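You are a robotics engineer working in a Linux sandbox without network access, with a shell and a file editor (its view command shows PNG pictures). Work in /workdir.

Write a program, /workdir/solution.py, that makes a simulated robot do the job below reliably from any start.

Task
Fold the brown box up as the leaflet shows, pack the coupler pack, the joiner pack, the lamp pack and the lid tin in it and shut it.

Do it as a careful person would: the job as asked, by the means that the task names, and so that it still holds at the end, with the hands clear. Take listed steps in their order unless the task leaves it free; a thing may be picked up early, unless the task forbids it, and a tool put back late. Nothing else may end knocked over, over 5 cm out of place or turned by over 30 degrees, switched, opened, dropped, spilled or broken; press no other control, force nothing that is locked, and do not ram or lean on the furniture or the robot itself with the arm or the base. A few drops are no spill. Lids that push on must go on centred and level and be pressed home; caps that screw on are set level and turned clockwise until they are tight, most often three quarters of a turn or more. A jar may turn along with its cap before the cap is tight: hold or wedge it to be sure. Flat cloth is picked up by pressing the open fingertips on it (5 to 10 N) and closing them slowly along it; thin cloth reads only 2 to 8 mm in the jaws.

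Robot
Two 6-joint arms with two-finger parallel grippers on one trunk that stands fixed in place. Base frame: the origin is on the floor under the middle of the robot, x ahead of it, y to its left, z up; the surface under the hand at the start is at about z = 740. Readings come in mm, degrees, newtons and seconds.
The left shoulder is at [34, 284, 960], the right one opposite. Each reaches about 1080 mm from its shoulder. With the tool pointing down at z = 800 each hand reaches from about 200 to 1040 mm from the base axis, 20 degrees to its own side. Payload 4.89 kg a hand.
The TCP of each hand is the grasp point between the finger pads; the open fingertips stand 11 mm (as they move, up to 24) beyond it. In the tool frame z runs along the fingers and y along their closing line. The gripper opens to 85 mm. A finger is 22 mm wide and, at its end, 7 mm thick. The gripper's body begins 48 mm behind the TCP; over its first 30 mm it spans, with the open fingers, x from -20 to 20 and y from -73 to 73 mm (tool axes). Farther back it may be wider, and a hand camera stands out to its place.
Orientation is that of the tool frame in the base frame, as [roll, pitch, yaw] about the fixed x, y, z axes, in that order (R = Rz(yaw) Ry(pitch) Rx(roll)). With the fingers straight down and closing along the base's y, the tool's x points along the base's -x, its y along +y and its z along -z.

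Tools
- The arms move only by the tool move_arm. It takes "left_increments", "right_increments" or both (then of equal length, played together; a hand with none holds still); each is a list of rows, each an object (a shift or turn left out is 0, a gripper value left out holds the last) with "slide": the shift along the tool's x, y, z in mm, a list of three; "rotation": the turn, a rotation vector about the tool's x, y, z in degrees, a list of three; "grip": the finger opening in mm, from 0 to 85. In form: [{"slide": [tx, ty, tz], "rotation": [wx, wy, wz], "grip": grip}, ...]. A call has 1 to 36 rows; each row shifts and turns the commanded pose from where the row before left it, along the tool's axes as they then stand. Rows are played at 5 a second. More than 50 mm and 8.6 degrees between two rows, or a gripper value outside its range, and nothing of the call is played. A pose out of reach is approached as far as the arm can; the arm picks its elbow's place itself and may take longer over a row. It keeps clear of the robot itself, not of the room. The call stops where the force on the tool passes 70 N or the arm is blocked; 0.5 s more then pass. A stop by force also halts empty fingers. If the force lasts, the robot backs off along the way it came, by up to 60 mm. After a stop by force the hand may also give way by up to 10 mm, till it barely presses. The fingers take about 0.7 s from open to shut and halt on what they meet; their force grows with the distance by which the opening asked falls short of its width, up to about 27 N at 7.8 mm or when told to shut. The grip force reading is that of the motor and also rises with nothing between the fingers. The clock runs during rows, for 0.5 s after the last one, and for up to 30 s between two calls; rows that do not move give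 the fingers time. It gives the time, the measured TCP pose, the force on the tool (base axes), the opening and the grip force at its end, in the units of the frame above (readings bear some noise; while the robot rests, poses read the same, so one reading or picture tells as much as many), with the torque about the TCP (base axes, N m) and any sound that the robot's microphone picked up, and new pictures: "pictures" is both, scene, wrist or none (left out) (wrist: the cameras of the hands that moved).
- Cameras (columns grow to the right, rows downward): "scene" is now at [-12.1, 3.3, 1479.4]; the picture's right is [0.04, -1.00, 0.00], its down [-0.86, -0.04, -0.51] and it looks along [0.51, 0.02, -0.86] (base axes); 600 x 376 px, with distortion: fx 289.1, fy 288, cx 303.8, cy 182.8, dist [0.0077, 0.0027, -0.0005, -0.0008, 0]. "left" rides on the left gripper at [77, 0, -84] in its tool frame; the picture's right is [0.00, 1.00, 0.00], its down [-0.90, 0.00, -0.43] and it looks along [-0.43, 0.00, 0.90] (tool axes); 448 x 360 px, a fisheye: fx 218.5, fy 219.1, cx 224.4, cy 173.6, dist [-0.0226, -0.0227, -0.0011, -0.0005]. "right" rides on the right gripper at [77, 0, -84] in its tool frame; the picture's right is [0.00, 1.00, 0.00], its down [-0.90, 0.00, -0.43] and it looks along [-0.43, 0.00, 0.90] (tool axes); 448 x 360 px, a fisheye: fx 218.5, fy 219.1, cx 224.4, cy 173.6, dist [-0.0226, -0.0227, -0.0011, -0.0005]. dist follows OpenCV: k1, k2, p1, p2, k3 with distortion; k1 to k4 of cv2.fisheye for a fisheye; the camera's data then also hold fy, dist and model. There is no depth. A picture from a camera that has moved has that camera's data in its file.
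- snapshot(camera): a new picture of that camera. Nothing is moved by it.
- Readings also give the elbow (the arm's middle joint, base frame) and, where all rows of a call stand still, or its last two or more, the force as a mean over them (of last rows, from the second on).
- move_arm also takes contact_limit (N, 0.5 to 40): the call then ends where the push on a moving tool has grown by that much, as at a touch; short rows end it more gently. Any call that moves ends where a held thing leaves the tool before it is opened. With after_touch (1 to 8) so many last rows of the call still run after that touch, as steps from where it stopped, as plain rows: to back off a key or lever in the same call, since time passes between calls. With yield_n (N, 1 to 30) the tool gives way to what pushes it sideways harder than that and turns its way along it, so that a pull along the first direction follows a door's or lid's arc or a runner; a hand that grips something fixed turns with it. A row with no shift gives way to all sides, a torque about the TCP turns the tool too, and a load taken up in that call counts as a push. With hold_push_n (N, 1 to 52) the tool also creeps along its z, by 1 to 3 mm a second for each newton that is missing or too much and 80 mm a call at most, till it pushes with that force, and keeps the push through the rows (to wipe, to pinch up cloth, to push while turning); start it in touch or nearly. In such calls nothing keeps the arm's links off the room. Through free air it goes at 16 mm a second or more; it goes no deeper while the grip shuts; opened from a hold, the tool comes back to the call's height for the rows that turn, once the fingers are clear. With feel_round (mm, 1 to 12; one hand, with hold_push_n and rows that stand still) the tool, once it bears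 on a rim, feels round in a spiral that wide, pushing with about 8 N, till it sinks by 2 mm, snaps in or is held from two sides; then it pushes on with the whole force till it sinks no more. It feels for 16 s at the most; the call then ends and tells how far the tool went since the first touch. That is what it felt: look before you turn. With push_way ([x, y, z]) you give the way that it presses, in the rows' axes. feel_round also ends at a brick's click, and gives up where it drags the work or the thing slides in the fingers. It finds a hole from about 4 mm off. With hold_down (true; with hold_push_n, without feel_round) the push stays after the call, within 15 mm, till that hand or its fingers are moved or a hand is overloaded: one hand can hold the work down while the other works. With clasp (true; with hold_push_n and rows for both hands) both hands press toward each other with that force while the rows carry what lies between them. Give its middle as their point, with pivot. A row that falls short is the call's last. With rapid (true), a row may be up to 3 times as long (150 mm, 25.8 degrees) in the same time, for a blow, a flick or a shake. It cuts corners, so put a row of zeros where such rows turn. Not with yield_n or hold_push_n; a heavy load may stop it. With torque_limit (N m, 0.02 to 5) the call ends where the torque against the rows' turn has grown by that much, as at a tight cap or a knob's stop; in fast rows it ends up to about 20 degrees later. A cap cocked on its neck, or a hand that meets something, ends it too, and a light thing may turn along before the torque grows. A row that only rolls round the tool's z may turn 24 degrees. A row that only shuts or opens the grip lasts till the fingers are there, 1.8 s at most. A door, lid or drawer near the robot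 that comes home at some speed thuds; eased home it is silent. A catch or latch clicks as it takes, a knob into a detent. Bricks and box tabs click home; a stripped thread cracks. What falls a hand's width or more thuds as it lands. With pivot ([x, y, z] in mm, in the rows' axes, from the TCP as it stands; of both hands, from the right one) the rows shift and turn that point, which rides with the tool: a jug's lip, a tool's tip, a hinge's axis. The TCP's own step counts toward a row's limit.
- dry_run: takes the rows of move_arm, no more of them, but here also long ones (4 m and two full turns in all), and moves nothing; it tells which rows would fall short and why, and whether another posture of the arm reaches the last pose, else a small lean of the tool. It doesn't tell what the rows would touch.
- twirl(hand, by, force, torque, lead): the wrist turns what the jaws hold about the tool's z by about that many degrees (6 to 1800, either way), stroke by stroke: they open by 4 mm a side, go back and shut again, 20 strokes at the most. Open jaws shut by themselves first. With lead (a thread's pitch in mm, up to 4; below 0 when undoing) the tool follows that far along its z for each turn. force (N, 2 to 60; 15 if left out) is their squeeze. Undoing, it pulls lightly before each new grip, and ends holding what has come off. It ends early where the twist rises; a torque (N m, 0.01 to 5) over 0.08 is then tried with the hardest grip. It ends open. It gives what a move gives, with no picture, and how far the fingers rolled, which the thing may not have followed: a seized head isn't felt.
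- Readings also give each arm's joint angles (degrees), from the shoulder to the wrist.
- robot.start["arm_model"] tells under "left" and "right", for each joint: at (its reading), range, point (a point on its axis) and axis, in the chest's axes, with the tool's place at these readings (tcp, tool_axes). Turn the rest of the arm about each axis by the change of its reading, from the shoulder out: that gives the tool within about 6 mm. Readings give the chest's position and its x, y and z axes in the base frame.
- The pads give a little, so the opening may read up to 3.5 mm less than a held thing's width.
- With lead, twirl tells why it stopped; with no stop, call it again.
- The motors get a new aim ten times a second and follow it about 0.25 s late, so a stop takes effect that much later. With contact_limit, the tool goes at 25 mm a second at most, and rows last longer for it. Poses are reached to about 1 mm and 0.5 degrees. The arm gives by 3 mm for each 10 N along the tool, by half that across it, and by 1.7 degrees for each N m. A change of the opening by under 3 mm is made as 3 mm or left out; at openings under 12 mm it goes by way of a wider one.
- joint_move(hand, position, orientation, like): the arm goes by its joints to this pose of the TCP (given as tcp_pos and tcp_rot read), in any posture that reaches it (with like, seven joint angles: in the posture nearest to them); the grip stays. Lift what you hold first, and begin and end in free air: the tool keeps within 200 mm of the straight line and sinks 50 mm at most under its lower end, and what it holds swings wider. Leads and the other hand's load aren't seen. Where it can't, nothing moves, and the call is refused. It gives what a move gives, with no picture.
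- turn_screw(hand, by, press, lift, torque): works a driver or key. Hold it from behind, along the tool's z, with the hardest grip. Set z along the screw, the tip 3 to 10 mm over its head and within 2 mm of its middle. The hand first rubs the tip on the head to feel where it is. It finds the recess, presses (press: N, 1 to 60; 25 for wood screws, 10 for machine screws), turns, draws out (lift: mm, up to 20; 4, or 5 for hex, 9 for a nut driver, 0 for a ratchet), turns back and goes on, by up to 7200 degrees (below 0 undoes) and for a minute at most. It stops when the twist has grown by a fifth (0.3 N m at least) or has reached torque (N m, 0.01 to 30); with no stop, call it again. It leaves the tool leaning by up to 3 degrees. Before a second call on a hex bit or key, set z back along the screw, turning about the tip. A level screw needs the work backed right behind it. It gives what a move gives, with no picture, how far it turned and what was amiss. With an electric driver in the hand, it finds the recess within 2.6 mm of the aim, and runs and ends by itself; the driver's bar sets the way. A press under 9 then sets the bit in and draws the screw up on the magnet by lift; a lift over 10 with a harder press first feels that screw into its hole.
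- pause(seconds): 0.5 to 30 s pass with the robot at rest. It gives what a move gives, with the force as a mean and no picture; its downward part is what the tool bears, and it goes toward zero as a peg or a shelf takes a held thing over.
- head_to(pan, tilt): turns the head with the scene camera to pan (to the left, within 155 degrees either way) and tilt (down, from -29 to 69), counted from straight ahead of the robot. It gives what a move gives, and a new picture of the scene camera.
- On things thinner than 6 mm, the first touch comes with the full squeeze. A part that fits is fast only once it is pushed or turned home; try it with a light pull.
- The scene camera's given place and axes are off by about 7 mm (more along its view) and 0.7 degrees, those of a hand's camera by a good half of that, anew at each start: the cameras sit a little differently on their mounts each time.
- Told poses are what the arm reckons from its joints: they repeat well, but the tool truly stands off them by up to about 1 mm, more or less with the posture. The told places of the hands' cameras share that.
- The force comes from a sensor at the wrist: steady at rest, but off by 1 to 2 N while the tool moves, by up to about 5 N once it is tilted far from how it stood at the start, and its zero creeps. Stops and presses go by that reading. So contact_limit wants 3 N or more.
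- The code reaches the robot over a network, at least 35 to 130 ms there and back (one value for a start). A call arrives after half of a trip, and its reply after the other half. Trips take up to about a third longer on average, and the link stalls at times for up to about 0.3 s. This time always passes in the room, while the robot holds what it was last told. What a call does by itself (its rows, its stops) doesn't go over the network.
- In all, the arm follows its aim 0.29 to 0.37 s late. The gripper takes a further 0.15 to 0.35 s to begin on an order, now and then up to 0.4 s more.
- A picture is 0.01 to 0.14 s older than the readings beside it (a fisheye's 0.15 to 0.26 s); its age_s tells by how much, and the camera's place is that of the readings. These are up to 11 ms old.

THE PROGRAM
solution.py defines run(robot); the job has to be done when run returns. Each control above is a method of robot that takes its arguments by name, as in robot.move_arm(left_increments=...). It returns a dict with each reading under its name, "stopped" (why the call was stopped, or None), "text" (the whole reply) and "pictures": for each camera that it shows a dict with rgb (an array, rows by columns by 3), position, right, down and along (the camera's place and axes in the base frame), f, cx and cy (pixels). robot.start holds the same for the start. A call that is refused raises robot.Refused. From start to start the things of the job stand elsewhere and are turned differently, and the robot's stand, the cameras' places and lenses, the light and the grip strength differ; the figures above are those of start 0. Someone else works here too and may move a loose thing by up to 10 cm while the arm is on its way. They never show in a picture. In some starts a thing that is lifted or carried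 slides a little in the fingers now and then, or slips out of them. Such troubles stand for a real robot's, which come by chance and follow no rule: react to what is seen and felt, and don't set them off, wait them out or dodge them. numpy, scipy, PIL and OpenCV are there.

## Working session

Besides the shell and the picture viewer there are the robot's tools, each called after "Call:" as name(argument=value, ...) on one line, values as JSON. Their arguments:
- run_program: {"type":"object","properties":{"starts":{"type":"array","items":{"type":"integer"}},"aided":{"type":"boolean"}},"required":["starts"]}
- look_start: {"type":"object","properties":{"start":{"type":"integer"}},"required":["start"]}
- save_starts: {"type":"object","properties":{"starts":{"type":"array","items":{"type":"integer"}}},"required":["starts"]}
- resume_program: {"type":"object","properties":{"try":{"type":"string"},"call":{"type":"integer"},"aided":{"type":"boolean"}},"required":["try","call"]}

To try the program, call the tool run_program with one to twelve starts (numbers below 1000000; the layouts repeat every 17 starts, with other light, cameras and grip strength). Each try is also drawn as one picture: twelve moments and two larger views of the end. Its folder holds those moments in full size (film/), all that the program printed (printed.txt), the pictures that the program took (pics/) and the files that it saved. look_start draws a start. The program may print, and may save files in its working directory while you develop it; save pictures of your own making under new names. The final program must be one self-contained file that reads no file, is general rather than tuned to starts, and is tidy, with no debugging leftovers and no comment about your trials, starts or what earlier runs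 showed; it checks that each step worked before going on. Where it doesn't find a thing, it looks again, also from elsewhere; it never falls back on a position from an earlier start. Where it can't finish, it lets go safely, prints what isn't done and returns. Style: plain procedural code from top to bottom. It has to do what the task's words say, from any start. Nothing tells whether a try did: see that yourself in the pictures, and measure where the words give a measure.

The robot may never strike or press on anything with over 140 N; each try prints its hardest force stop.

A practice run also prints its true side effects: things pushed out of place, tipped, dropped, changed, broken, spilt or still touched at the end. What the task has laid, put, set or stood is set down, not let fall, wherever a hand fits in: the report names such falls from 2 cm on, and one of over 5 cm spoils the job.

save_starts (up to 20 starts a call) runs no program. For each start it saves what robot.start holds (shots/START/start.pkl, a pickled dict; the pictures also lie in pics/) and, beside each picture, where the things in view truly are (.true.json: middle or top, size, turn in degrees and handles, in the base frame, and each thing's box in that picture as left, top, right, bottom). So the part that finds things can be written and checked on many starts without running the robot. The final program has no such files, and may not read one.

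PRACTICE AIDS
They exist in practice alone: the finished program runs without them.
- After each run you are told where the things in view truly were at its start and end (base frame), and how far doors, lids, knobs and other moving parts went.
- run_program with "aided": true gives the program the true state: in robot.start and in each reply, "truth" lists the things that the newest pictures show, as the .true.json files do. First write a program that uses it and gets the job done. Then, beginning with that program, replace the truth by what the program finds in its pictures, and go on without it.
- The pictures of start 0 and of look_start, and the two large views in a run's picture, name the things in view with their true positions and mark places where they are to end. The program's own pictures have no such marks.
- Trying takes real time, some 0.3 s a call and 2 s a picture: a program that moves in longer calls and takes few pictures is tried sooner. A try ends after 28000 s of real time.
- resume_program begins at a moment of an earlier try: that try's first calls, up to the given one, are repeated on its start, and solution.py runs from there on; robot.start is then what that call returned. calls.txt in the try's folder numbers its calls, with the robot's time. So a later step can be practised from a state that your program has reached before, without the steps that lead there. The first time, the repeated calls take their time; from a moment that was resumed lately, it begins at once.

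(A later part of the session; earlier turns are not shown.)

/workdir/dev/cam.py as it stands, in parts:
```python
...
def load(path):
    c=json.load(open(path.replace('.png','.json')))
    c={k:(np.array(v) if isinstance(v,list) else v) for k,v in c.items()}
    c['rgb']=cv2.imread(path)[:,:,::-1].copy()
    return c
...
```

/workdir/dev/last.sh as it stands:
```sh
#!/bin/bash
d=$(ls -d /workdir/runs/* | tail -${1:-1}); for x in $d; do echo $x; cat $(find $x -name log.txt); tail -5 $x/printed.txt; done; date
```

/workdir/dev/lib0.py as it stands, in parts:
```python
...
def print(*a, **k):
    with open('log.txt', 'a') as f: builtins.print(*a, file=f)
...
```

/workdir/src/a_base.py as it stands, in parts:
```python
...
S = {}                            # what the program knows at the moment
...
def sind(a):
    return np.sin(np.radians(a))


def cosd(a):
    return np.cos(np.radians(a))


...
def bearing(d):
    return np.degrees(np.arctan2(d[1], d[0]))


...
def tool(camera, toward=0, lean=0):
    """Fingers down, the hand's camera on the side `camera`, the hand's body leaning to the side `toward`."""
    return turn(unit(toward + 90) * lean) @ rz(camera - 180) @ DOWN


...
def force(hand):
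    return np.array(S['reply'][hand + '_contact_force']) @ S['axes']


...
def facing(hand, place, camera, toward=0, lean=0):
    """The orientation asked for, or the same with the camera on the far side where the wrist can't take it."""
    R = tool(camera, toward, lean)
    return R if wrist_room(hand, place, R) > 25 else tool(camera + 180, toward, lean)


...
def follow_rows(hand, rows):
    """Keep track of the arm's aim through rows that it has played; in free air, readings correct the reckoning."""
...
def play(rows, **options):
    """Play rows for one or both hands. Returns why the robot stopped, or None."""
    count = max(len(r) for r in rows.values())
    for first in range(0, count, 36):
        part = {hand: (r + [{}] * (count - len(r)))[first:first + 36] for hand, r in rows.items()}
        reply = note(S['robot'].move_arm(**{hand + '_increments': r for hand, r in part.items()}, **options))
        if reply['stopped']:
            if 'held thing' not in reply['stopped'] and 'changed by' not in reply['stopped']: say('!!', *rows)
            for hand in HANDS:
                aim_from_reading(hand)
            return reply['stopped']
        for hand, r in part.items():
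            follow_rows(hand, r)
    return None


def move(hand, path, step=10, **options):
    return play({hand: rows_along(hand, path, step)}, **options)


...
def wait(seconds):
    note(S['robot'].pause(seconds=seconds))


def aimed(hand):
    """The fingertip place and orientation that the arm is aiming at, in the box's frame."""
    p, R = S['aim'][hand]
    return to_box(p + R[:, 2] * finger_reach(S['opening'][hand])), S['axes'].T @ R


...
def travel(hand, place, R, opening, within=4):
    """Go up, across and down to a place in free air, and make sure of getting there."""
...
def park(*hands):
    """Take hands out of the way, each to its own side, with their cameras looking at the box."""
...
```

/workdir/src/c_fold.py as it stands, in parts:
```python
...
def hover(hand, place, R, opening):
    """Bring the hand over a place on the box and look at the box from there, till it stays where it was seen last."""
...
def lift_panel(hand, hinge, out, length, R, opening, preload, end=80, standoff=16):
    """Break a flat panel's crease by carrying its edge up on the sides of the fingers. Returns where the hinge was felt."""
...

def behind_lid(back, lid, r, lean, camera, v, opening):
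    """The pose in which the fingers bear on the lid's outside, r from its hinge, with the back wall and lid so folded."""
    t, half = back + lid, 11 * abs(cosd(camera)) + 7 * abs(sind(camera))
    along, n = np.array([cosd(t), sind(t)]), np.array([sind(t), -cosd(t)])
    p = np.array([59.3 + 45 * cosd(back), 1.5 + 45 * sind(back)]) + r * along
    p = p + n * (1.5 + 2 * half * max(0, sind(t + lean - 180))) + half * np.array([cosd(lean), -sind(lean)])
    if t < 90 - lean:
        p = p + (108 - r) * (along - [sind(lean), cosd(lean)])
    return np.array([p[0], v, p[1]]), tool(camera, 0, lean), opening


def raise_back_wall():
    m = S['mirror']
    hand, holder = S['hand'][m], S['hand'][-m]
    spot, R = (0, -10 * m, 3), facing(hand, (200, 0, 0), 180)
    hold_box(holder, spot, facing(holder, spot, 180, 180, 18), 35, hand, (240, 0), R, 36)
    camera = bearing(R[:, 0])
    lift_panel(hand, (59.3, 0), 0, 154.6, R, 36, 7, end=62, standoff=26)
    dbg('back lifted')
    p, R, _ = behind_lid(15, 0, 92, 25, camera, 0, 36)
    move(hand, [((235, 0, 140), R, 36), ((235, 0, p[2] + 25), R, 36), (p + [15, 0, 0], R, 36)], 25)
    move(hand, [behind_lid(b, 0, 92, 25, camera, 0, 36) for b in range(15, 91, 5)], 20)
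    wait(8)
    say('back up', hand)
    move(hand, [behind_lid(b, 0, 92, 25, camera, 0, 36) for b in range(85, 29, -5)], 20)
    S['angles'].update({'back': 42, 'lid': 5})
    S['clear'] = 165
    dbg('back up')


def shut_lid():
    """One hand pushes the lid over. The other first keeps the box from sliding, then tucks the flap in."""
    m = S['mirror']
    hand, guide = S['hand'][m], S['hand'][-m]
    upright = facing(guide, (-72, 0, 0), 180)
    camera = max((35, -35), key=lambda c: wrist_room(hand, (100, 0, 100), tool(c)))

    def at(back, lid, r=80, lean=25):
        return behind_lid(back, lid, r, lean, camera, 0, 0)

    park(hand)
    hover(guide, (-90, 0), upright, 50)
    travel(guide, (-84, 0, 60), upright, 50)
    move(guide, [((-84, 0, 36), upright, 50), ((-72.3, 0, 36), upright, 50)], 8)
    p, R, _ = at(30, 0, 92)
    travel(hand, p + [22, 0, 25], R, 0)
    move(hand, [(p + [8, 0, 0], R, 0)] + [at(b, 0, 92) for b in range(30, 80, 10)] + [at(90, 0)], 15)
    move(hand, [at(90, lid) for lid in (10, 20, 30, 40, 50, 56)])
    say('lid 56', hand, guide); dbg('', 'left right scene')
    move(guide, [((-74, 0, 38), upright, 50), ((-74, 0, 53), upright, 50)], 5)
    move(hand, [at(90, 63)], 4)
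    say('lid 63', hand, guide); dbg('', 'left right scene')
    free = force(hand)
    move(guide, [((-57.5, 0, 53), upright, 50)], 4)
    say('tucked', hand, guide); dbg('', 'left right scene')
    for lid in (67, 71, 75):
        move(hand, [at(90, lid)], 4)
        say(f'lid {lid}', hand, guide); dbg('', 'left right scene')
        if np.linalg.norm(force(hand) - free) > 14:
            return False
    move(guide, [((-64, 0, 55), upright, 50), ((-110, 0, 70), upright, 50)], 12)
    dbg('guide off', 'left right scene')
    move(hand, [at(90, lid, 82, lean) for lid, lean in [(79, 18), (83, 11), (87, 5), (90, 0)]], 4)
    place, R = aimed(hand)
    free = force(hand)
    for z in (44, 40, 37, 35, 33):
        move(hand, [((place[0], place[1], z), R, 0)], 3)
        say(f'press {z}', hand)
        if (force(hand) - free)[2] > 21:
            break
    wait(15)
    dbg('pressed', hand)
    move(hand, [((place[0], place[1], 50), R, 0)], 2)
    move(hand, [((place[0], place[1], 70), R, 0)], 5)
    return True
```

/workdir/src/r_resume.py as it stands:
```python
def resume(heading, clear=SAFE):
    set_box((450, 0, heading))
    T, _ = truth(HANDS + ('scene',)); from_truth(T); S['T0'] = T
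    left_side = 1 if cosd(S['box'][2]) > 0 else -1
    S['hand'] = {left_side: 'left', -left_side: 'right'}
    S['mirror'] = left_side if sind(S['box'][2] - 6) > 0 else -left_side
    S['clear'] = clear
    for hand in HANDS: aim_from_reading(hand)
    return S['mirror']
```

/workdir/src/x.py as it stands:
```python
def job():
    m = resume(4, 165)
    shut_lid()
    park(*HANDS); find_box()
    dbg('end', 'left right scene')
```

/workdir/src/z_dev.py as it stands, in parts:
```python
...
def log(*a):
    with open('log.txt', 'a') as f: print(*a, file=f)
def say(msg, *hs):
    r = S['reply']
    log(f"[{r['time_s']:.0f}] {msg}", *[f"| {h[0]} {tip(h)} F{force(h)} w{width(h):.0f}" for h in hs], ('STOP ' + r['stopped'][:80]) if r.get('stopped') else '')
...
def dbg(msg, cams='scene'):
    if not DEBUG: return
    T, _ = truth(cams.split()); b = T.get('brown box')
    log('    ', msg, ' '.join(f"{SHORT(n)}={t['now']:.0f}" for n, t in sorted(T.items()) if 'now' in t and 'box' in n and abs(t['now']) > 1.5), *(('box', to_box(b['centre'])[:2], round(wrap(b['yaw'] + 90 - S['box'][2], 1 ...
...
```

```bash
cd /workdir && python3 - <<'EOF'
s = open('src/c_fold.py').read()
a = s.index('def behind_lid'); b = s.index('def raise_back_wall')
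s = s[:a] + '''def behind_lid(back, lid, r, R, opening):
    """The pose in which the fingers bear on the lid's outside, r from its hinge, with the back wall and lid so folded."""
    t, lean = back + lid, np.degrees(np.arctan2(-R[0, 2], -R[2, 2]))
    along, n = np.array([cosd(t), 0, sind(t)]), np.array([sind(t), 0, -cosd(t)])
    p = np.array([59.3 + 45 * cosd(back), 0, 1.5 + 45 * sind(back)]) + r * along + 1.5 * n
    if t < 90 - lean:
        p, n = p + (108 - r) * (along - [sind(lean), 0, cosd(lean)]), np.array([cosd(lean), 0, -sind(lean)])
    return p + n * (11 * abs(n @ R[:, 0]) + 7 * abs(n @ R[:, 1])), R, opening


''' + s[b:]
s = s.replace("    camera = bearing(R[:, 0])\n    lift_panel(hand, (59.3", "    lift_panel(hand, (59.3")
s = s.replace("    p, R, _ = behind_lid(15, 0, 92, 25, camera, 0, 36)", "    p, R, _ = behind_lid(15, 0, 92, tool(bearing(R[:, 0]), 0, 25), 36)")
s = s.replace("behind_lid(b, 0, 92, 25, camera, 0, 36)", "behind_lid(b, 0, 92, R, 36)")
a = s.index('def shut_lid')
s = s[:a] + '''def shut_lid():
    """One hand pushes the lid over. The other first keeps the box from sliding, then tucks the flap in."""
    m = S['mirror']
    hand, guide = S['hand'][m], S['hand'][-m]
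    aside = facing(guide, (-72, 0, 0), 180, -90 * m, 22)
    camera = bearing(facing(hand, (100, 0, 100), 40 * m)[:, 0])

    def at(back, lid, r=72, lean=32):
        p, R, _ = behind_lid(back, lid, r, tool(camera, 35 * m, lean), 0)
        return p + [0, 6 * m, 0], R, 0

    def guide_at(u, z):
        return (u, -6 * m, z), aside, 0

    park(hand)
    hover(guide, (-90, 0), aside, 0)
    travel(guide, *guide_at(-84, 60))
    move(guide, [guide_at(-84, 36), guide_at(-72.3, 36)], 8)
    p, R, _ = at(30, 0, 92)
    travel(hand, p + [22, 0, 25], R, 0)
    move(hand, [(p + [8, 0, 0], R, 0)] + [at(b, 0, 92) for b in range(30, 80, 10)] + [at(90, 0)], 15)
    move(hand, [at(90, lid) for lid in (10, 20, 30, 40, 50, 57)])
    say('lid 56', hand, guide); dbg('', 'left right scene')
    move(guide, [guide_at(-74, 38), guide_at(-74, 54.5)], 5)
    move(hand, [at(90, 64)], 4)
    say('lid 63', hand, guide); dbg('', 'left right scene')
    free = force(hand)
    move(guide, [guide_at(-57.5, 54.5)], 4)
    say('tucked', hand, guide); dbg('', 'left right scene')
    for lid in (68, 72, 76):
        move(hand, [at(90, lid)], 4)
        say(f'lid {lid}', hand, guide); dbg('', 'left right scene')
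        if np.linalg.norm(force(hand) - free) > 14:
            return False
    move(guide, [guide_at(-64, 57), ((-120, -70 * m, 90), aside, 0)], 15)
    dbg('guide off', 'left right scene')
    move(hand, [at(90, lid, 72, lean) for lid, lean in [(79, 24), (83, 16), (87, 8), (90, 0)]], 4)
    place, R = aimed(hand)
    free = force(hand)
    for z in (44, 40, 37, 35, 33):
        move(hand, [((place[0], place[1], z), R, 0)], 3)
        say(f'press {z}', hand)
        if (force(hand) - free)[2] > 21:
            break
    wait(15)
    dbg('pressed', hand)
    move(hand, [((place[0], place[1], 50), R, 0)], 2)
    move(hand, [((place[0], place[1], 70), R, 0)], 5)
    return True
'''
open('src/c_fold.py', 'w').write(s)
s = open('src/a_base.py').read()
s = s.replace("""        for hand, r in part.items():
            follow_rows(hand, r)
""", """        if 'short' in reply['text'] or 'reach' in reply['text']: log('   ~~', [l[:230] for l in reply['text'].splitlines() if 'short' in l or 'reach' in l])
        for hand, r in part.items():
            follow_rows(hand, r)
""")
open('src/a_base.py', 'w').write(s)
EOF
dev/build.sh a_base.py b_truth.py c_fold.py d_pack.py e_job.py z_dev.py r_resume.py x.py
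```

```text
(no output)
```

Call:
resume_program(try="048_start0", call=412, aided=true)

```text
start 0: the program ran to its end; ended at 701 s after 62 calls; force stops 0; side effects: none; picture: runs/050_start0/film.png
truly, at the start (base frame, mm): brown box middle [433.0, -70.0, 741.0], turned -86.0 degrees; coupler pack middle [382.0, 185.0, 749.0], turned -80.0 degrees; brown box inside top [435.0, -70.0, 743.0], turned -86.0 degrees; joiner pack middle [504.0, 131.0, 749.0], turned 135.0 degrees; lamp pack middle [571.0, -254.0, 749.0], turned -46.0 degrees; lid tin middle [400.0, -284.0, 749.0], turned 128.0 degrees; folded red t-shirt middle [390.0, -487.0, 771.0], turned 1.0 degrees; brown box left back ear middle [506.0, 49.0, 741.0], turned to 0.0 degrees (shut 90.0, open 0.0); folded red t-shirt middle [397.0, -477.0, 750.0], turned -1.0 degrees; brown box left lid wing middle [587.0, 44.0, 741.0], turned to 0.0 degrees (shut 90.0, open 0.0); brown box left side middle [426.0, 44.0, 741.0], turned to 0.0 degrees (shut 90.0, open 0.0); brown box right back ear middle [522.0, -178.0, 741.0], turned to 0.0 degrees (shut 90.0, open 0.0); brown box right side middle [441.0, -184.0, 741.0], turned to 0.0 degrees (shut 90.0, open 0.0); brown box right lid wing middle [601.0, -162.0, 741.0], turned to 0.0 degrees (shut 90.0, open 0.0); brown box left front ear middle [341.0, 38.0, 741.0], turned to -0.0 degrees (shut 90.0, open 0.0); brown box right front ear middle [357.0, -189.0, 741.0], turned to -0.0 degrees (shut 90.0, open 0.0)
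truly, at the end (base frame, mm): brown box middle [445.0, -80.0, 741.0], turned -103.0 degrees; coupler pack middle [480.0, -52.0, 752.0], turned -103.0 degrees; brown box inside top [447.0, -80.0, 743.0], turned -103.0 degrees; joiner pack middle [432.0, -39.0, 752.0], turned 77.0 degrees; lamp pack middle [415.0, -112.0, 752.0], turned -103.0 degrees; lid tin middle [462.0, -126.0, 752.0], turned 111.0 degrees; brown box right lid wing middle [477.0, -175.0, 825.0], turned to 95.1 degrees (shut 90.0, open 0.0); folded red t-shirt middle [390.0, -487.0, 771.0], turned 1.0 degrees; folded red t-shirt middle [397.0, -477.0, 750.0], turned -1.0 degrees; brown box right side middle [424.0, -169.0, 764.0], turned to 90.0 degrees (shut 90.0, open 0.0); brown box left lid wing middle [517.0, -9.0, 825.0], turned to 93.5 degrees (shut 90.0, open 0.0); brown box left side middle [466.0, 9.0, 764.0], turned to 90.0 degrees (shut 90.0, open 0.0); brown box right back ear middle [485.0, -157.0, 764.0], turned to 88.1 degrees (shut 90.0, open 0.0); brown box lid flap middle [495.0, -92.0, 897.0], turned to -15.8 degrees (shut 90.0, open 0.0); brown box lid middle [513.0, -96.0, 828.0], turned to 58.0 degrees (shut 90.0, open 0.0); brown box left back ear middle [516.0, -29.0, 764.0], turned to 87.3 degrees (shut 90.0, open 0.0)
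truly, parts that move: brown box left back ear turns from 90 (shut) to 0 (open) degrees: 0 at the start, 0 to 90 on the way, 87.3 at the end; brown box left lid wing turns from 90 (shut) to 0 (open) degrees: 0 at the start, 0 to 93.6 on the way, 93.5 at the end; brown box left side turns from 90 (shut) to 0 (open) degrees: 0 at the start, 0 to 90 on the way, 90 at the end; brown box right back ear turns from 90 (shut) to 0 (open) degrees: 0 at the start, 0 to 90 on the way, 88.1 at the end; brown box right side turns from 90 (shut) to 0 (open) degrees: 0 at the start, 0 to 90 on the way, 90 at the end; brown box right lid wing turns from 90 (shut) to 0 (open) degrees: 0 at the start, 0 to 95.3 on the way, 95.1 at the end; brown box left front ear turns from 90 (shut) to 0 (open) degrees: -0 at the start, -0 to -0 on the way, -0 at the end; brown box right front ear turns from 90 (shut) to 0 (open) degrees: -0 at the start, -0 to -0 on the way, -0 at the end
```

```bash
cd /workdir && dev/last.sh | cut -c1-250 | sed -E 's/ (L|R)(BE|FE|S)=[0-9]+//g'
```

```text
/workdir/runs/050_start0
[653] lid 56 | r [ 2.1 -5.9 90.6] F[2.3 0.7 0.2] w0 | l [-71.8   7.1  37. ] F[-1.5  2.   2.9] w0 
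      BW=89 FW=90 LLW=94 lid=59 flap=-44 RLW=95 WT=80 box [ 5.4 -8.4] -18.0
[656] lid 63 | r [-2.3 -5.8 84.4] F[3.  1.8 2.8] w0 | l [-74.1   6.6  54. ] F[-0.4  0.  -1.2] w0 
      BW=91 FW=90 LLW=94 lid=62 flap=-17 RLW=95 WT=80 box [ 5.4 -8.4] -18.0
[658] tucked | r [-2.2 -6.3 84.1] F[ 2.6 -0.1  0.7] w0 | l [-57.9   6.4  54.9] F[-1.8  0.8  1.4] w0 
      BW=85 FW=90 IW=99 LLW=94 lid=69 flap=-43 RLW=95 WT=80 box [ 5.4 -8.4] -18.0
[659] lid 68 | r [-3.9 -5.9 81.3] F[2.5 1.3 4.3] w0 | l [-57.8   6.6  53.7] F[-1.3  1.  -0.7] w0 
      BW=86 FW=90 IW=99 LLW=94 lid=71 flap=-49 RLW=95 WT=80 box [ 5.4 -8.4] -18.0
[660] lid 72 | r [-5.7 -5.6 76.5] F[2.1 1.1 4.7] w0 | l [-57.8   6.5  53.7] F[-1.4  0.9 -1.3] w0 
      BW=86 FW=90 IW=100 lid=74 flap=-58 RLW=95 WT=80 box [ 5.4 -8.4] -18.0
[662] lid 76 | r [-7.2 -5.7 72.1] F[2.8 0.5 5. ] w0 | l [-57.9   6.5  53.7] F[-1.4  1.2 -1.6] w0 
      BW=87 FW=90 IW=100 lid=77 flap=-65 RLW=95 WT=80 box [ 5.4 -8.4] -18.0
     guide off BW=88 FW=90 lid=77 flap=-8 RLW=95 WT=80 box [ 5.4 -8.4] -18.0
[668] press 44 | r [-11.7  -5.9  49.4] F[-2.3 -2.7 14. ] w0 
[669] press 40 | r [-11.4  -5.9  48.2] F[-1.  -2.9 18.9] w0 
[670] press 37 | r [-11.1  -6.1  46.8] F[-1.5 -3.  22.9] w0 
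[670] press 35 | r [-10.6  -6.2  44.8] F[-2.4 -2.6 23.9] w0 
[671] press 33 | r [-10.4  -6.2  42.1] F[-0.5 -2.2 21.7] w0 
     pressed BW=88 FW=89 IW=100 lid=97 flap=-73 RLW=95 WT=79 box [ 5.4 -8.4] -17.0
   find [  6.  -8. -17.] True
     end LLW=94 lid=58 flap=-16 RLW=95 box [0. 0.] 0.0
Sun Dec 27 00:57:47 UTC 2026
```

```bash
cd /workdir && python3 - <<'EOF'
s = open('src/c_fold.py').read()
s = s.replace('''    aside = facing(guide, (-72, 0, 0), 180, -90 * m, 22)
''', '''    upright = facing(guide, (-72, 0, 0), 180)
    aside = tool(bearing(upright[:, 0]), -90 * m, 22)
''')
s = s.replace('''    hover(guide, (-90, 0), aside, 0)
    travel(guide, *guide_at(-84, 60))
    move(guide, [guide_at(-84, 36), guide_at(-72.3, 36)], 8)
''', '''    hover(guide, (-90, 0), upright, 60)
    travel(guide, (-84, 0, 60), upright, 60)
    move(guide, [((-84, 0, 38), upright, 60), ((-72.5, 0, 38), upright, 60)], 8)
''')
s = s.replace("for lid in (10, 20, 30, 40, 50, 57)])", "for lid in (10, 20, 30, 40, 50, 54)])")
s = s.replace("    move(guide, [guide_at(-74, 38), guide_at(-74, 54.5)], 5)", "    move(guide, [((-76, 0, 40), upright, 60), ((-76, 0, 55), upright, 30), guide_at(-76, 54.5)], 5)")
open('src/c_fold.py', 'w').write(s)
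EOF
dev/build.sh a_base.py b_truth.py c_fold.py d_pack.py e_job.py z_dev.py r_resume.py x.py
```

```text
(no output)
```

Call:
resume_program(try="048_start0", call=412, aided=true)

```text
start 0: the program ran to its end; ended at 702 s after 62 calls; force stops 0; side effects: none; picture: runs/051_start0/film.png
truly, at the start (base frame, mm): brown box middle [433.0, -70.0, 741.0], turned -86.0 degrees; coupler pack middle [382.0, 185.0, 749.0], turned -80.0 degrees; brown box inside top [435.0, -70.0, 743.0], turned -86.0 degrees; joiner pack middle [504.0, 131.0, 749.0], turned 135.0 degrees; lamp pack middle [571.0, -254.0, 749.0], turned -46.0 degrees; lid tin middle [400.0, -284.0, 749.0], turned 128.0 degrees; folded red t-shirt middle [390.0, -487.0, 771.0], turned 1.0 degrees; brown box left back ear middle [506.0, 49.0, 741.0], turned to 0.0 degrees (shut 90.0, open 0.0); folded red t-shirt middle [397.0, -477.0, 750.0], turned -1.0 degrees; brown box left lid wing middle [587.0, 44.0, 741.0], turned to 0.0 degrees (shut 90.0, open 0.0); brown box left side middle [426.0, 44.0, 741.0], turned to 0.0 degrees (shut 90.0, open 0.0); brown box right back ear middle [522.0, -178.0, 741.0], turned to 0.0 degrees (shut 90.0, open 0.0); brown box right side middle [441.0, -184.0, 741.0], turned to 0.0 degrees (shut 90.0, open 0.0); brown box right lid wing middle [601.0, -162.0, 741.0], turned to 0.0 degrees (shut 90.0, open 0.0); brown box left front ear middle [341.0, 38.0, 741.0], turned to -0.0 degrees (shut 90.0, open 0.0); brown box right front ear middle [357.0, -189.0, 741.0], turned to -0.0 degrees (shut 90.0, open 0.0)
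truly, at the end (base frame, mm): brown box middle [437.0, -72.0, 741.0], turned -86.0 degrees; folded red t-shirt middle [390.0, -487.0, 771.0], turned 1.0 degrees; folded red t-shirt middle [397.0, -477.0, 750.0], turned -1.0 degrees; brown box left side middle [431.0, 19.0, 764.0], turned to 89.7 degrees (shut 90.0, open 0.0); brown box right side middle [443.0, -163.0, 764.0], turned to 89.7 degrees (shut 90.0, open 0.0); brown box wall top middle [381.0, -76.0, 787.0], turned to 79.7 degrees (shut 90.0, open 0.0); brown box lid middle [444.0, -71.0, 786.0], turned to 93.6 degrees (shut 90.0, open 0.0); brown box lid flap middle [389.0, -75.0, 767.0], turned to 86.0 degrees (shut 90.0, open 0.0); brown box inner wall middle [385.0, -76.0, 766.0], turned to 99.2 degrees (shut 90.0, open 0.0); brown box front wall middle [378.0, -76.0, 764.0], turned to 89.5 degrees (shut 90.0, open 0.0); brown box back wall middle [497.0, -68.0, 764.0], turned to 87.3 degrees (shut 90.0, open 0.0)
truly, parts that move: brown box left back ear turns from 90 (shut) to 0 (open) degrees: 0 at the start, 0 to 87.2 on the way, 87.2 at the end; brown box left lid wing turns from 90 (shut) to 0 (open) degrees: 0 at the start, 0 to 93.6 on the way, 93.6 at the end; brown box left side turns from 90 (shut) to 0 (open) degrees: 0 at the start, 0 to 89.7 on the way, 89.7 at the end; brown box right back ear turns from 90 (shut) to 0 (open) degrees: 0 at the start, 0 to 90.1 on the way, 89.5 at the end; brown box right side turns from 90 (shut) to 0 (open) degrees: 0 at the start, 0 to 89.7 on the way, 89.7 at the end; brown box right lid wing turns from 90 (shut) to 0 (open) degrees: 0 at the start, 0 to 95.3 on the way, 95.2 at the end; brown box left front ear turns from 90 (shut) to 0 (open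) degrees: -0 at the start, -0 to -0 on the way, -0 at the end; brown box right front ear turns from 90 (shut) to 0 (open) degrees: -0 at the start, -0 to -0 on the way, -0 at the end
```

```bash
cd /workdir && dev/last.sh | cut -c1-250 | sed -E 's/ (L|R)(BE|FE|S)=[0-9]+//g'
```

```text
/workdir/runs/051_start0
[653] lid 56 | r [ 3.8 -6.1 93.8] F[2.9 0.4 0.6] w0 | l [-72.8   0.3  37.5] F[-1.7  0.4  0.1] w59 
      BW=91 FW=90 LLW=94 lid=50 flap=77 RLW=95 WT=80 box [-1.   0.1] 0.0
[657] lid 63 | r [-2.9 -6.4 83.9] F[1.2 0.5 1.5] w0 | l [-75.8   6.2  54.3] F[ 0.6 -0.4 -0.1] w0 
      BW=91 FW=89 IW=99 lid=60 flap=77 RLW=95 WT=80 box [-2.   0.1] 0.0
[659] tucked | r [-2.5 -6.3 84.3] F[1.8 0.8 2.3] w0 | l [-57.5   6.   54. ] F[-1.2  0.4 -0.8] w0 
      BW=90 FW=89 IW=99 LLW=94 lid=60 flap=108 RLW=95 WT=80 box [-2.   0.1] 0.0
[660] lid 68 | r [-4.4 -6.4 80.3] F[2.6 0.9 2.6] w0 | l [-57.8   5.9  53.8] F[-1.2 -0.  -0.3] w0 
      BW=90 FW=89 IW=99 LLW=94 lid=64 flap=109 RLW=95 WT=80 box [-2.   0.1] 0.0
[662] lid 72 | r [-6.4 -6.3 76. ] F[2.2 0.7 2.4] w0 | l [-57.7   5.9  53.9] F[-0.6  0.  -1. ] w0 
      BW=90 FW=89 IW=99 LLW=94 lid=68 flap=110 RLW=95 WT=80 box [-2.   0.1] 0.0
[663] lid 76 | r [-7.7 -6.3 72.9] F[3.5 1.  4.6] w0 | l [-58.5   6.   53.1] F[-2.9 -0.1  0.1] w0 
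      BW=90 FW=89 IW=99 LLW=94 lid=71 flap=108 RLW=95 WT=80 box [-2.   0.1] 0.0
     guide off BW=90 FW=89 lid=73 flap=99 RLW=95 WT=80 box [-2.   0.1] 0.0
[669] press 44 | r [-12.6  -5.9  45.1] F[0.2 0.4 5.4] w0 
[670] press 40 | r [-12.3  -6.   43.8] F[-1.5 -0.5 11.3] w0 
[671] press 37 | r [-12.   -6.   43.7] F[-2.7 -0.8 16.6] w0 
[672] press 35 | r [-11.9  -6.1  43.5] F[-2.3 -1.3 21.2] w0 
[673] press 33 | r [-11.8  -6.   43.4] F[-3.5 -1.9 26.6] w0 
     pressed BW=88 FW=90 IW=99 lid=95 flap=85 RLW=95 WT=80 box [-2.   0.1] 0.0
   find [-2.  0.  0.] True
     end BW=87 FW=90 IW=99 lid=94 flap=86 WT=80 box [0. 0.] 0.0
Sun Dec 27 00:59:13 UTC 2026
```

```bash
cd /workdir && python3 - <<'EOF'
s = open('src/c_fold.py').read()
a = s.index("    move(hand, [at(90, lid) for lid in (10, 20"); b = s.index("    dbg('guide off'")
s = s[:a] + '''    move(hand, [at(90, lid) for lid in (10, 20, 30, 40, 50, 55)])
    say('lid 55', hand, guide); dbg('', 'left right scene')
    move(guide, [((-76, 0, 40), upright, 60), ((-76, 0, 55), upright, 30), guide_at(-76, 54.5)], 5)
    move(hand, [at(90, 64)], 4)
    free = force(hand)
    for u, lid in [(-58.5, 70), (-58.5, 76), (-61.5, 80)]:
        move(guide, [guide_at(u, 54.5)], 4)
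        move(hand, [at(90, lid)], 4)
        say(f'lid {lid}', hand, guide); dbg('', 'left right scene')
        if np.linalg.norm(force(hand) - free) > 14:
            return False
    move(guide, [guide_at(-68, 57), ((-120, -70 * m, 90), aside, 0)], 15)
''' + s[b:]
s = s.replace("[(79, 24), (83, 16), (87, 8), (90, 0)]", "[(82, 24), (85, 16), (88, 8), (90, 0)]")
open('src/c_fold.py', 'w').write(s)
EOF
cat > /tmp/lay.py <<'EOF'
import json, glob, numpy as np
L = "0(433,-70,4) 1(463,-20,-152) 2(372,27,20) 3(464,-110,-2) 4(634,-9,49) 5(393,-2,5) 6(373,15,8) 7(412,-111,2) 8(454,-80,-13) 9(493,78,32) 10(409,80,14) 11(487,105,5) 12(623,-49,56) 13(467,-121,-55) 14(404,4,4) 15(380,3,-9) 16(422,21,29)"
import re
for k, x, y, h in re.findall(r'(\d+)\((-?\d+),(-?\d+),(-?\d+)\)', L):
    T = {}
    for f in glob.glob(f'/workdir/shots/{k}/pics/*.true.json'):
        d = json.load(open(f)); d = d if isinstance(d, list) else d.get('things', d)
        for t in d: T[t['name']] = t
    h = np.radians(float(h)); R = np.array([[np.cos(h), np.sin(h)], [-np.sin(h), np.cos(h)]])
    out = []
    for n in ('coupler pack', 'joiner pack', 'lamp pack', 'lid tin'):
        if n in T:
            p = R @ (np.array(T[n]['centre'][:2]) - [float(x), float(y)]); out.append(f"{n[:4]}({p[0]:.0f},{p[1]:.0f},{(T[n]['yaw']-np.degrees(h))%180:.0f}) w{np.array(T[n]['centre'][:2]).round().astype(int).tolist()}")
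        else: out.append(n[:4] + '?')
    print(k, *out)
EOF
python3 /tmp/lay.py; cat dev/cam.py
```

```text
0 coup(-33,258,96) w[382, 185] join(85,196,131) w[504, 131] lamp(125,-193,130) w[571, -254] lid (-48,-211,124) w[400, -284]
1 coup(45,-293,110) w[286, 218] join(96,-193,72) w[288, 105] lamp(10,217,64) w[556, -216] lid (281,76,118) w[251, -219]
2 coup(-6,189,1) w[302, 203] join(149,233,101) w[432, 297] lamp(11,-218,79) w[457, -174] lid (-181,-167,54) w[259, -192]
3 coup(-75,241,33) w[397, 133] join(120,202,62) w[591, 88] lamp(-20,-207,32) w[437, -316] lid (-103,-225,168) w[353, -331]
4 coup(-115,262,73) w[361, 76] join(-34,204,23) w[458, 99] lamp(96,-212,176) w[857, -75] lid (-104,-217,101) w[729, -230]
5 coup(-18,205,131) w[357, 201] join(108,203,87) w[483, 210] lamp(53,-191,16) w[462, -188] lid (-146,-214,100) w[266, -228]
6 coup(-69,217,99) w[275, 220] join(61,209,148) w[404, 230] lamp(38,-249,37) w[445, -226] lid (-66,-227,38) w[339, -219]
7 coup(8,237,133) w[412, 126] join(177,170,166) w[583, 65] lamp(87,-224,43) w[507, -332] lid (-38,-210,148) w[381, -322]
8 coup(-146,171,80) w[350, 120] join(-37,215,23) w[466, 138] lamp(38,-214,24) w[443, -297] lid (-56,-183,89) w[358, -246]
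9 coup(138,178,67) w[516, 302] join(123,284,117) w[447, 384] lamp(-19,-223,21) w[595, -121] lid (-206,-108,15) w[376, -123]
10 coup(-40,243,48) w[311, 306] join(165,188,67) w[524, 302] lamp(41,-231,100) w[505, -134] lid (-101,-247,65) w[371, -184]
11 coup(-127,189,176) w[344, 282] join(49,240,157) w[515, 348] lamp(53,-233,49) w[560, -123] lid (-169,-203,61) w[336, -112]
12 coup(178,184,72) w[570, 201] join(23,209,119) w[463, 87] lamp(153,-226,133) w[896, -49] lid (17,-222,51) w[816, -159]
13 coup(-169,256,78) w[580, 164] join(-356,-19,130) w[247, 160] lamp(31,-227,147) w[299, -277] lid (-68,-198,53) w[266, -179]
14 coup(-93,175,165) w[299, 172] join(40,235,95) w[428, 241] lamp(107,-194,50) w[524, -182] lid (-29,-205,5) w[389, -203]
15 coup(-44,224,23) w[372, 231] join(74,206,121) w[485, 195] lamp(196,-214,30) w[540, -239] lid (-63,-232,45) w[282, -216]
16 coup(79,218,149) w[385, 250] join(207,182,3) w[515, 281] lamp(-88,-236,86) w[459, -228] lid (104,-197,131) w[609, -101]
import numpy as np, cv2, json
def load(path):
    c=json.load(open(path.replace('.png','.json')))
    c={k:(np.array(v) if isinstance(v,list) else v) for k,v in c.items()}
    c['rgb']=cv2.imread(path)[:,:,::-1].copy()
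    return c
def project(c,P):
    d=np.asarray(P,float)-c['position']
    x,y,z=d@c['right'],d@c['down'],d@c['along']
    k=c['dist']
    if c['model']=='fisheye':
        r=np.hypot(x,y)+1e-9; t=np.arctan2(r,z); t2=t*t
        s=t*(1+t2*(k[0]+t2*(k[1]+t2*(k[2]+t2*k[3]))))/r
        s=np.where(t<1.25,s,1e3)
        a,b=x*s,y*s
    else:
        z=np.maximum(z,1e-3); x,y=x/z,y/z; r2=x*x+y*y
        s=1+r2*(k[0]+r2*(k[1]+r2*k[4]))
        a=x*s+2*k[2]*x*y+k[3]*(r2+2*x*x); b=y*s+k[2]*(r2+2*y*y)+2*k[3]*x*y
    return np.stack([c['cx']+c['f']*a,c['cy']+c['fy']*b],-1)
def rect(c,o,ex,ey,xs,ys):
    X,Y=np.meshgrid(xs,ys)
    P=o+X[...,None]*ex+Y[...,None]*ey
    m=project(c,P).astype(np.float32)
    return cv2.remap(c['rgb'],m[...,0],m[...,1],cv2.INTER_CUBIC)
```

```bash
cd /workdir && ls runs/048_start0/*.pkl | tr '\n' ' ' | sed 's#runs/048_start0/##g'; python3 - <<'EOF'
import pickle, numpy as np, cv2, glob
d = pickle.load(open('/workdir/runs/048_start0/d02_cal.pkl', 'rb'))
p = list(d['pics'].values())[0]
print({k: (v if k != 'rgb' else v.shape) for k, v in p.items()})
fs = sorted(glob.glob('/workdir/runs/048_start0/d*_find.pkl'))
rows = []
for f in [fs[i] for i in (1, 7, 9, 10, 13, 15, 21, 22)]:
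    d = pickle.load(open(f, 'rb'))
    rows.append(np.vstack([d['pics'][h]['rgb'] for h in ('left', 'right')]))
m = np.vstack([np.hstack(rows[:4]), np.hstack(rows[4:])])
cv2.imwrite('/workdir/v/m.png', m[:, :, ::-1])
EOF
```

```text
d01_start.pkl d02_cal.pkl d03_cal.pkl d04_cal.pkl d05_cal.pkl d06_cal.pkl d07_cal.pkl d08_find.pkl d09_find.pkl d10_find.pkl d11_find.pkl d12_find.pkl d13_find.pkl d14_find.pkl d15_find.pkl d16_find.pkl d17_find.pkl d18_find.pkl d19_find.pkl d20_find.pkl d21_find.pkl d22_find.pkl d23_find.pkl d24_find.pkl d25_find.pkl d26_find.pkl d27_find.pkl d28_thing.pkl d29_near.pkl d30_near.pkl d31_near.pkl d32_thing.pkl d33_near.pkl d34_near.pkl d35_near.pkl d36_thing.pkl d37_near.pkl d38_near.pkl d39_near.pkl d40_thing.pkl d41_near.pkl d42_near.pkl d43_near.pkl d44_find.pkl d45_find.pkl d46_find.pkl {'position': array([ 512.8,   -7.7, 1041.1]), 'right': array([ 8.665e-01, -4.990e-01, -3.000e-04]), 'down': array([-0.431 , -0.7488,  0.5035]), 'along': array([-0.2515, -0.4362, -0.864 ]), 'f': 218.5, 'cx': 224.4, 'cy': 173.6, 'fy': 219.1, 'dist': array([-0.0226, -0.0227, -0.0011, -0.0005]), 'model': 'fisheye', 'age_s': 0.25, 'rgb': (360, 448, 3)}
```

View /workdir/v/m.png

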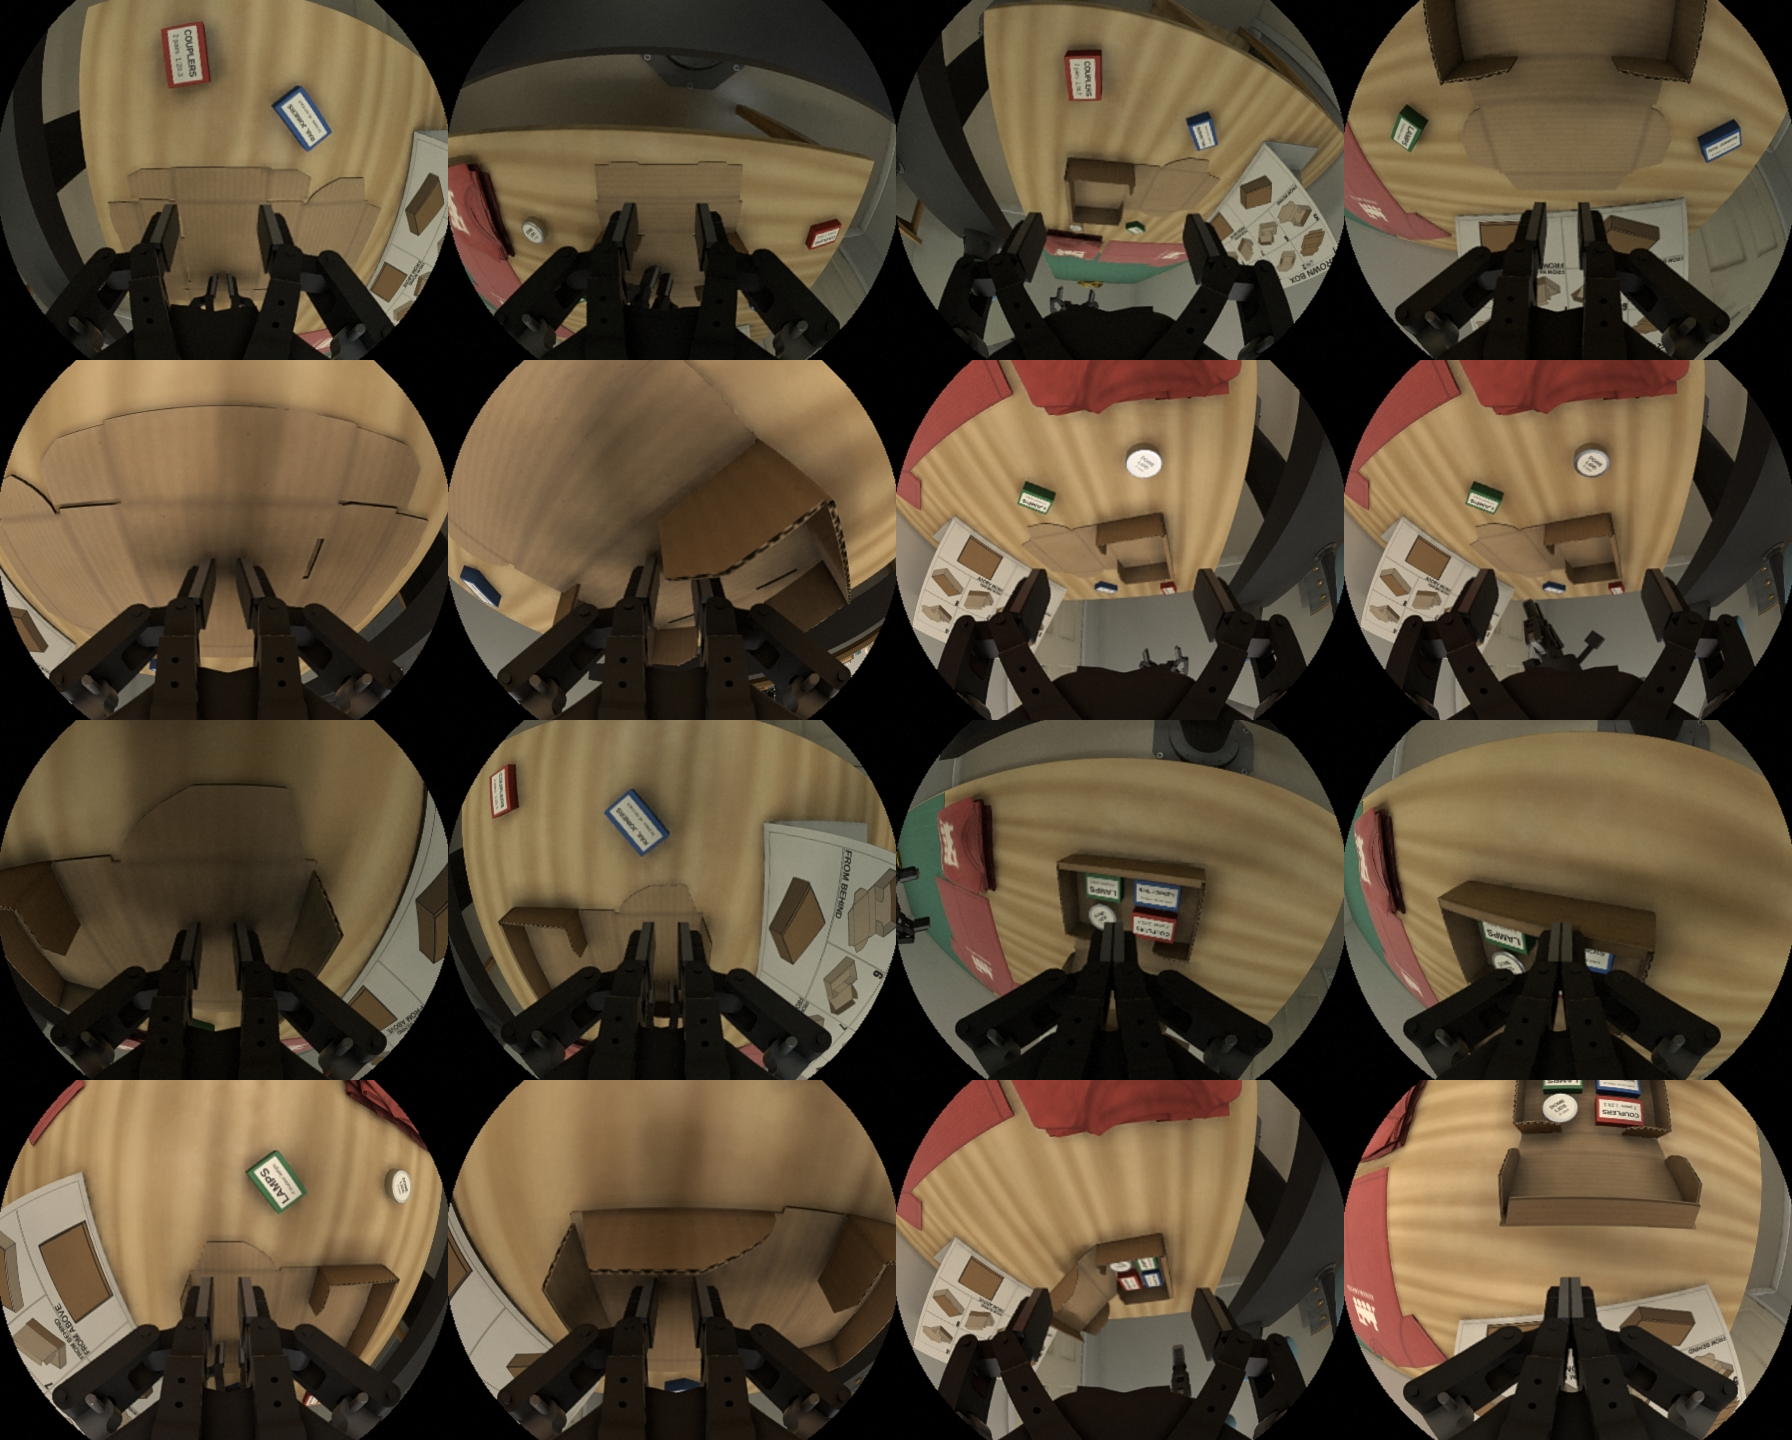

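```bash
cd /workdir && python3 - <<'EOF'
import pickle, numpy as np, cv2, glob
rows = []
for f, h in [('048_start0/d02_cal', 'left'), ('048_start1/d06_cal', 'right'), ('048_start4/d15_find', 'right'), ('048_start0/d21_find', 'left')]:
    d = pickle.load(open(f'/workdir/runs/{f}.pkl', 'rb'))
    im = d['pics'][h]['rgb']; L = np.log(im.astype(np.float32) + 3)
    n = lambda a, lo, hi: cv2.cvtColor(np.clip((a - lo) / (hi - lo) * 255, 0, 255).astype(np.uint8), cv2.COLOR_GRAY2RGB)
    bg = L[..., 2] - L[..., 1]; rg = L[..., 0] - L[..., 1]
    mb, mr = np.median(bg[100:200, 100:350]), np.median(rg[100:200, 100:350]); print(mb, mr)
    rows.append(np.hstack([im, n(bg, mb - .3, mb + .3), n(rg, mr - .15, mr + .15), n(bg + 2 * rg, mb + 2 * mr - .3, mb + 2 * mr + .3)])[:280])
cv2.imwrite('/workdir/v/m.png', np.vstack(rows)[:, :, ::-1])
EOF
```

```text
-0.35774946 0.17556477
-0.29423952 0.14937735
-0.32016754 0.14008904
-0.40546513 0.19189095
```

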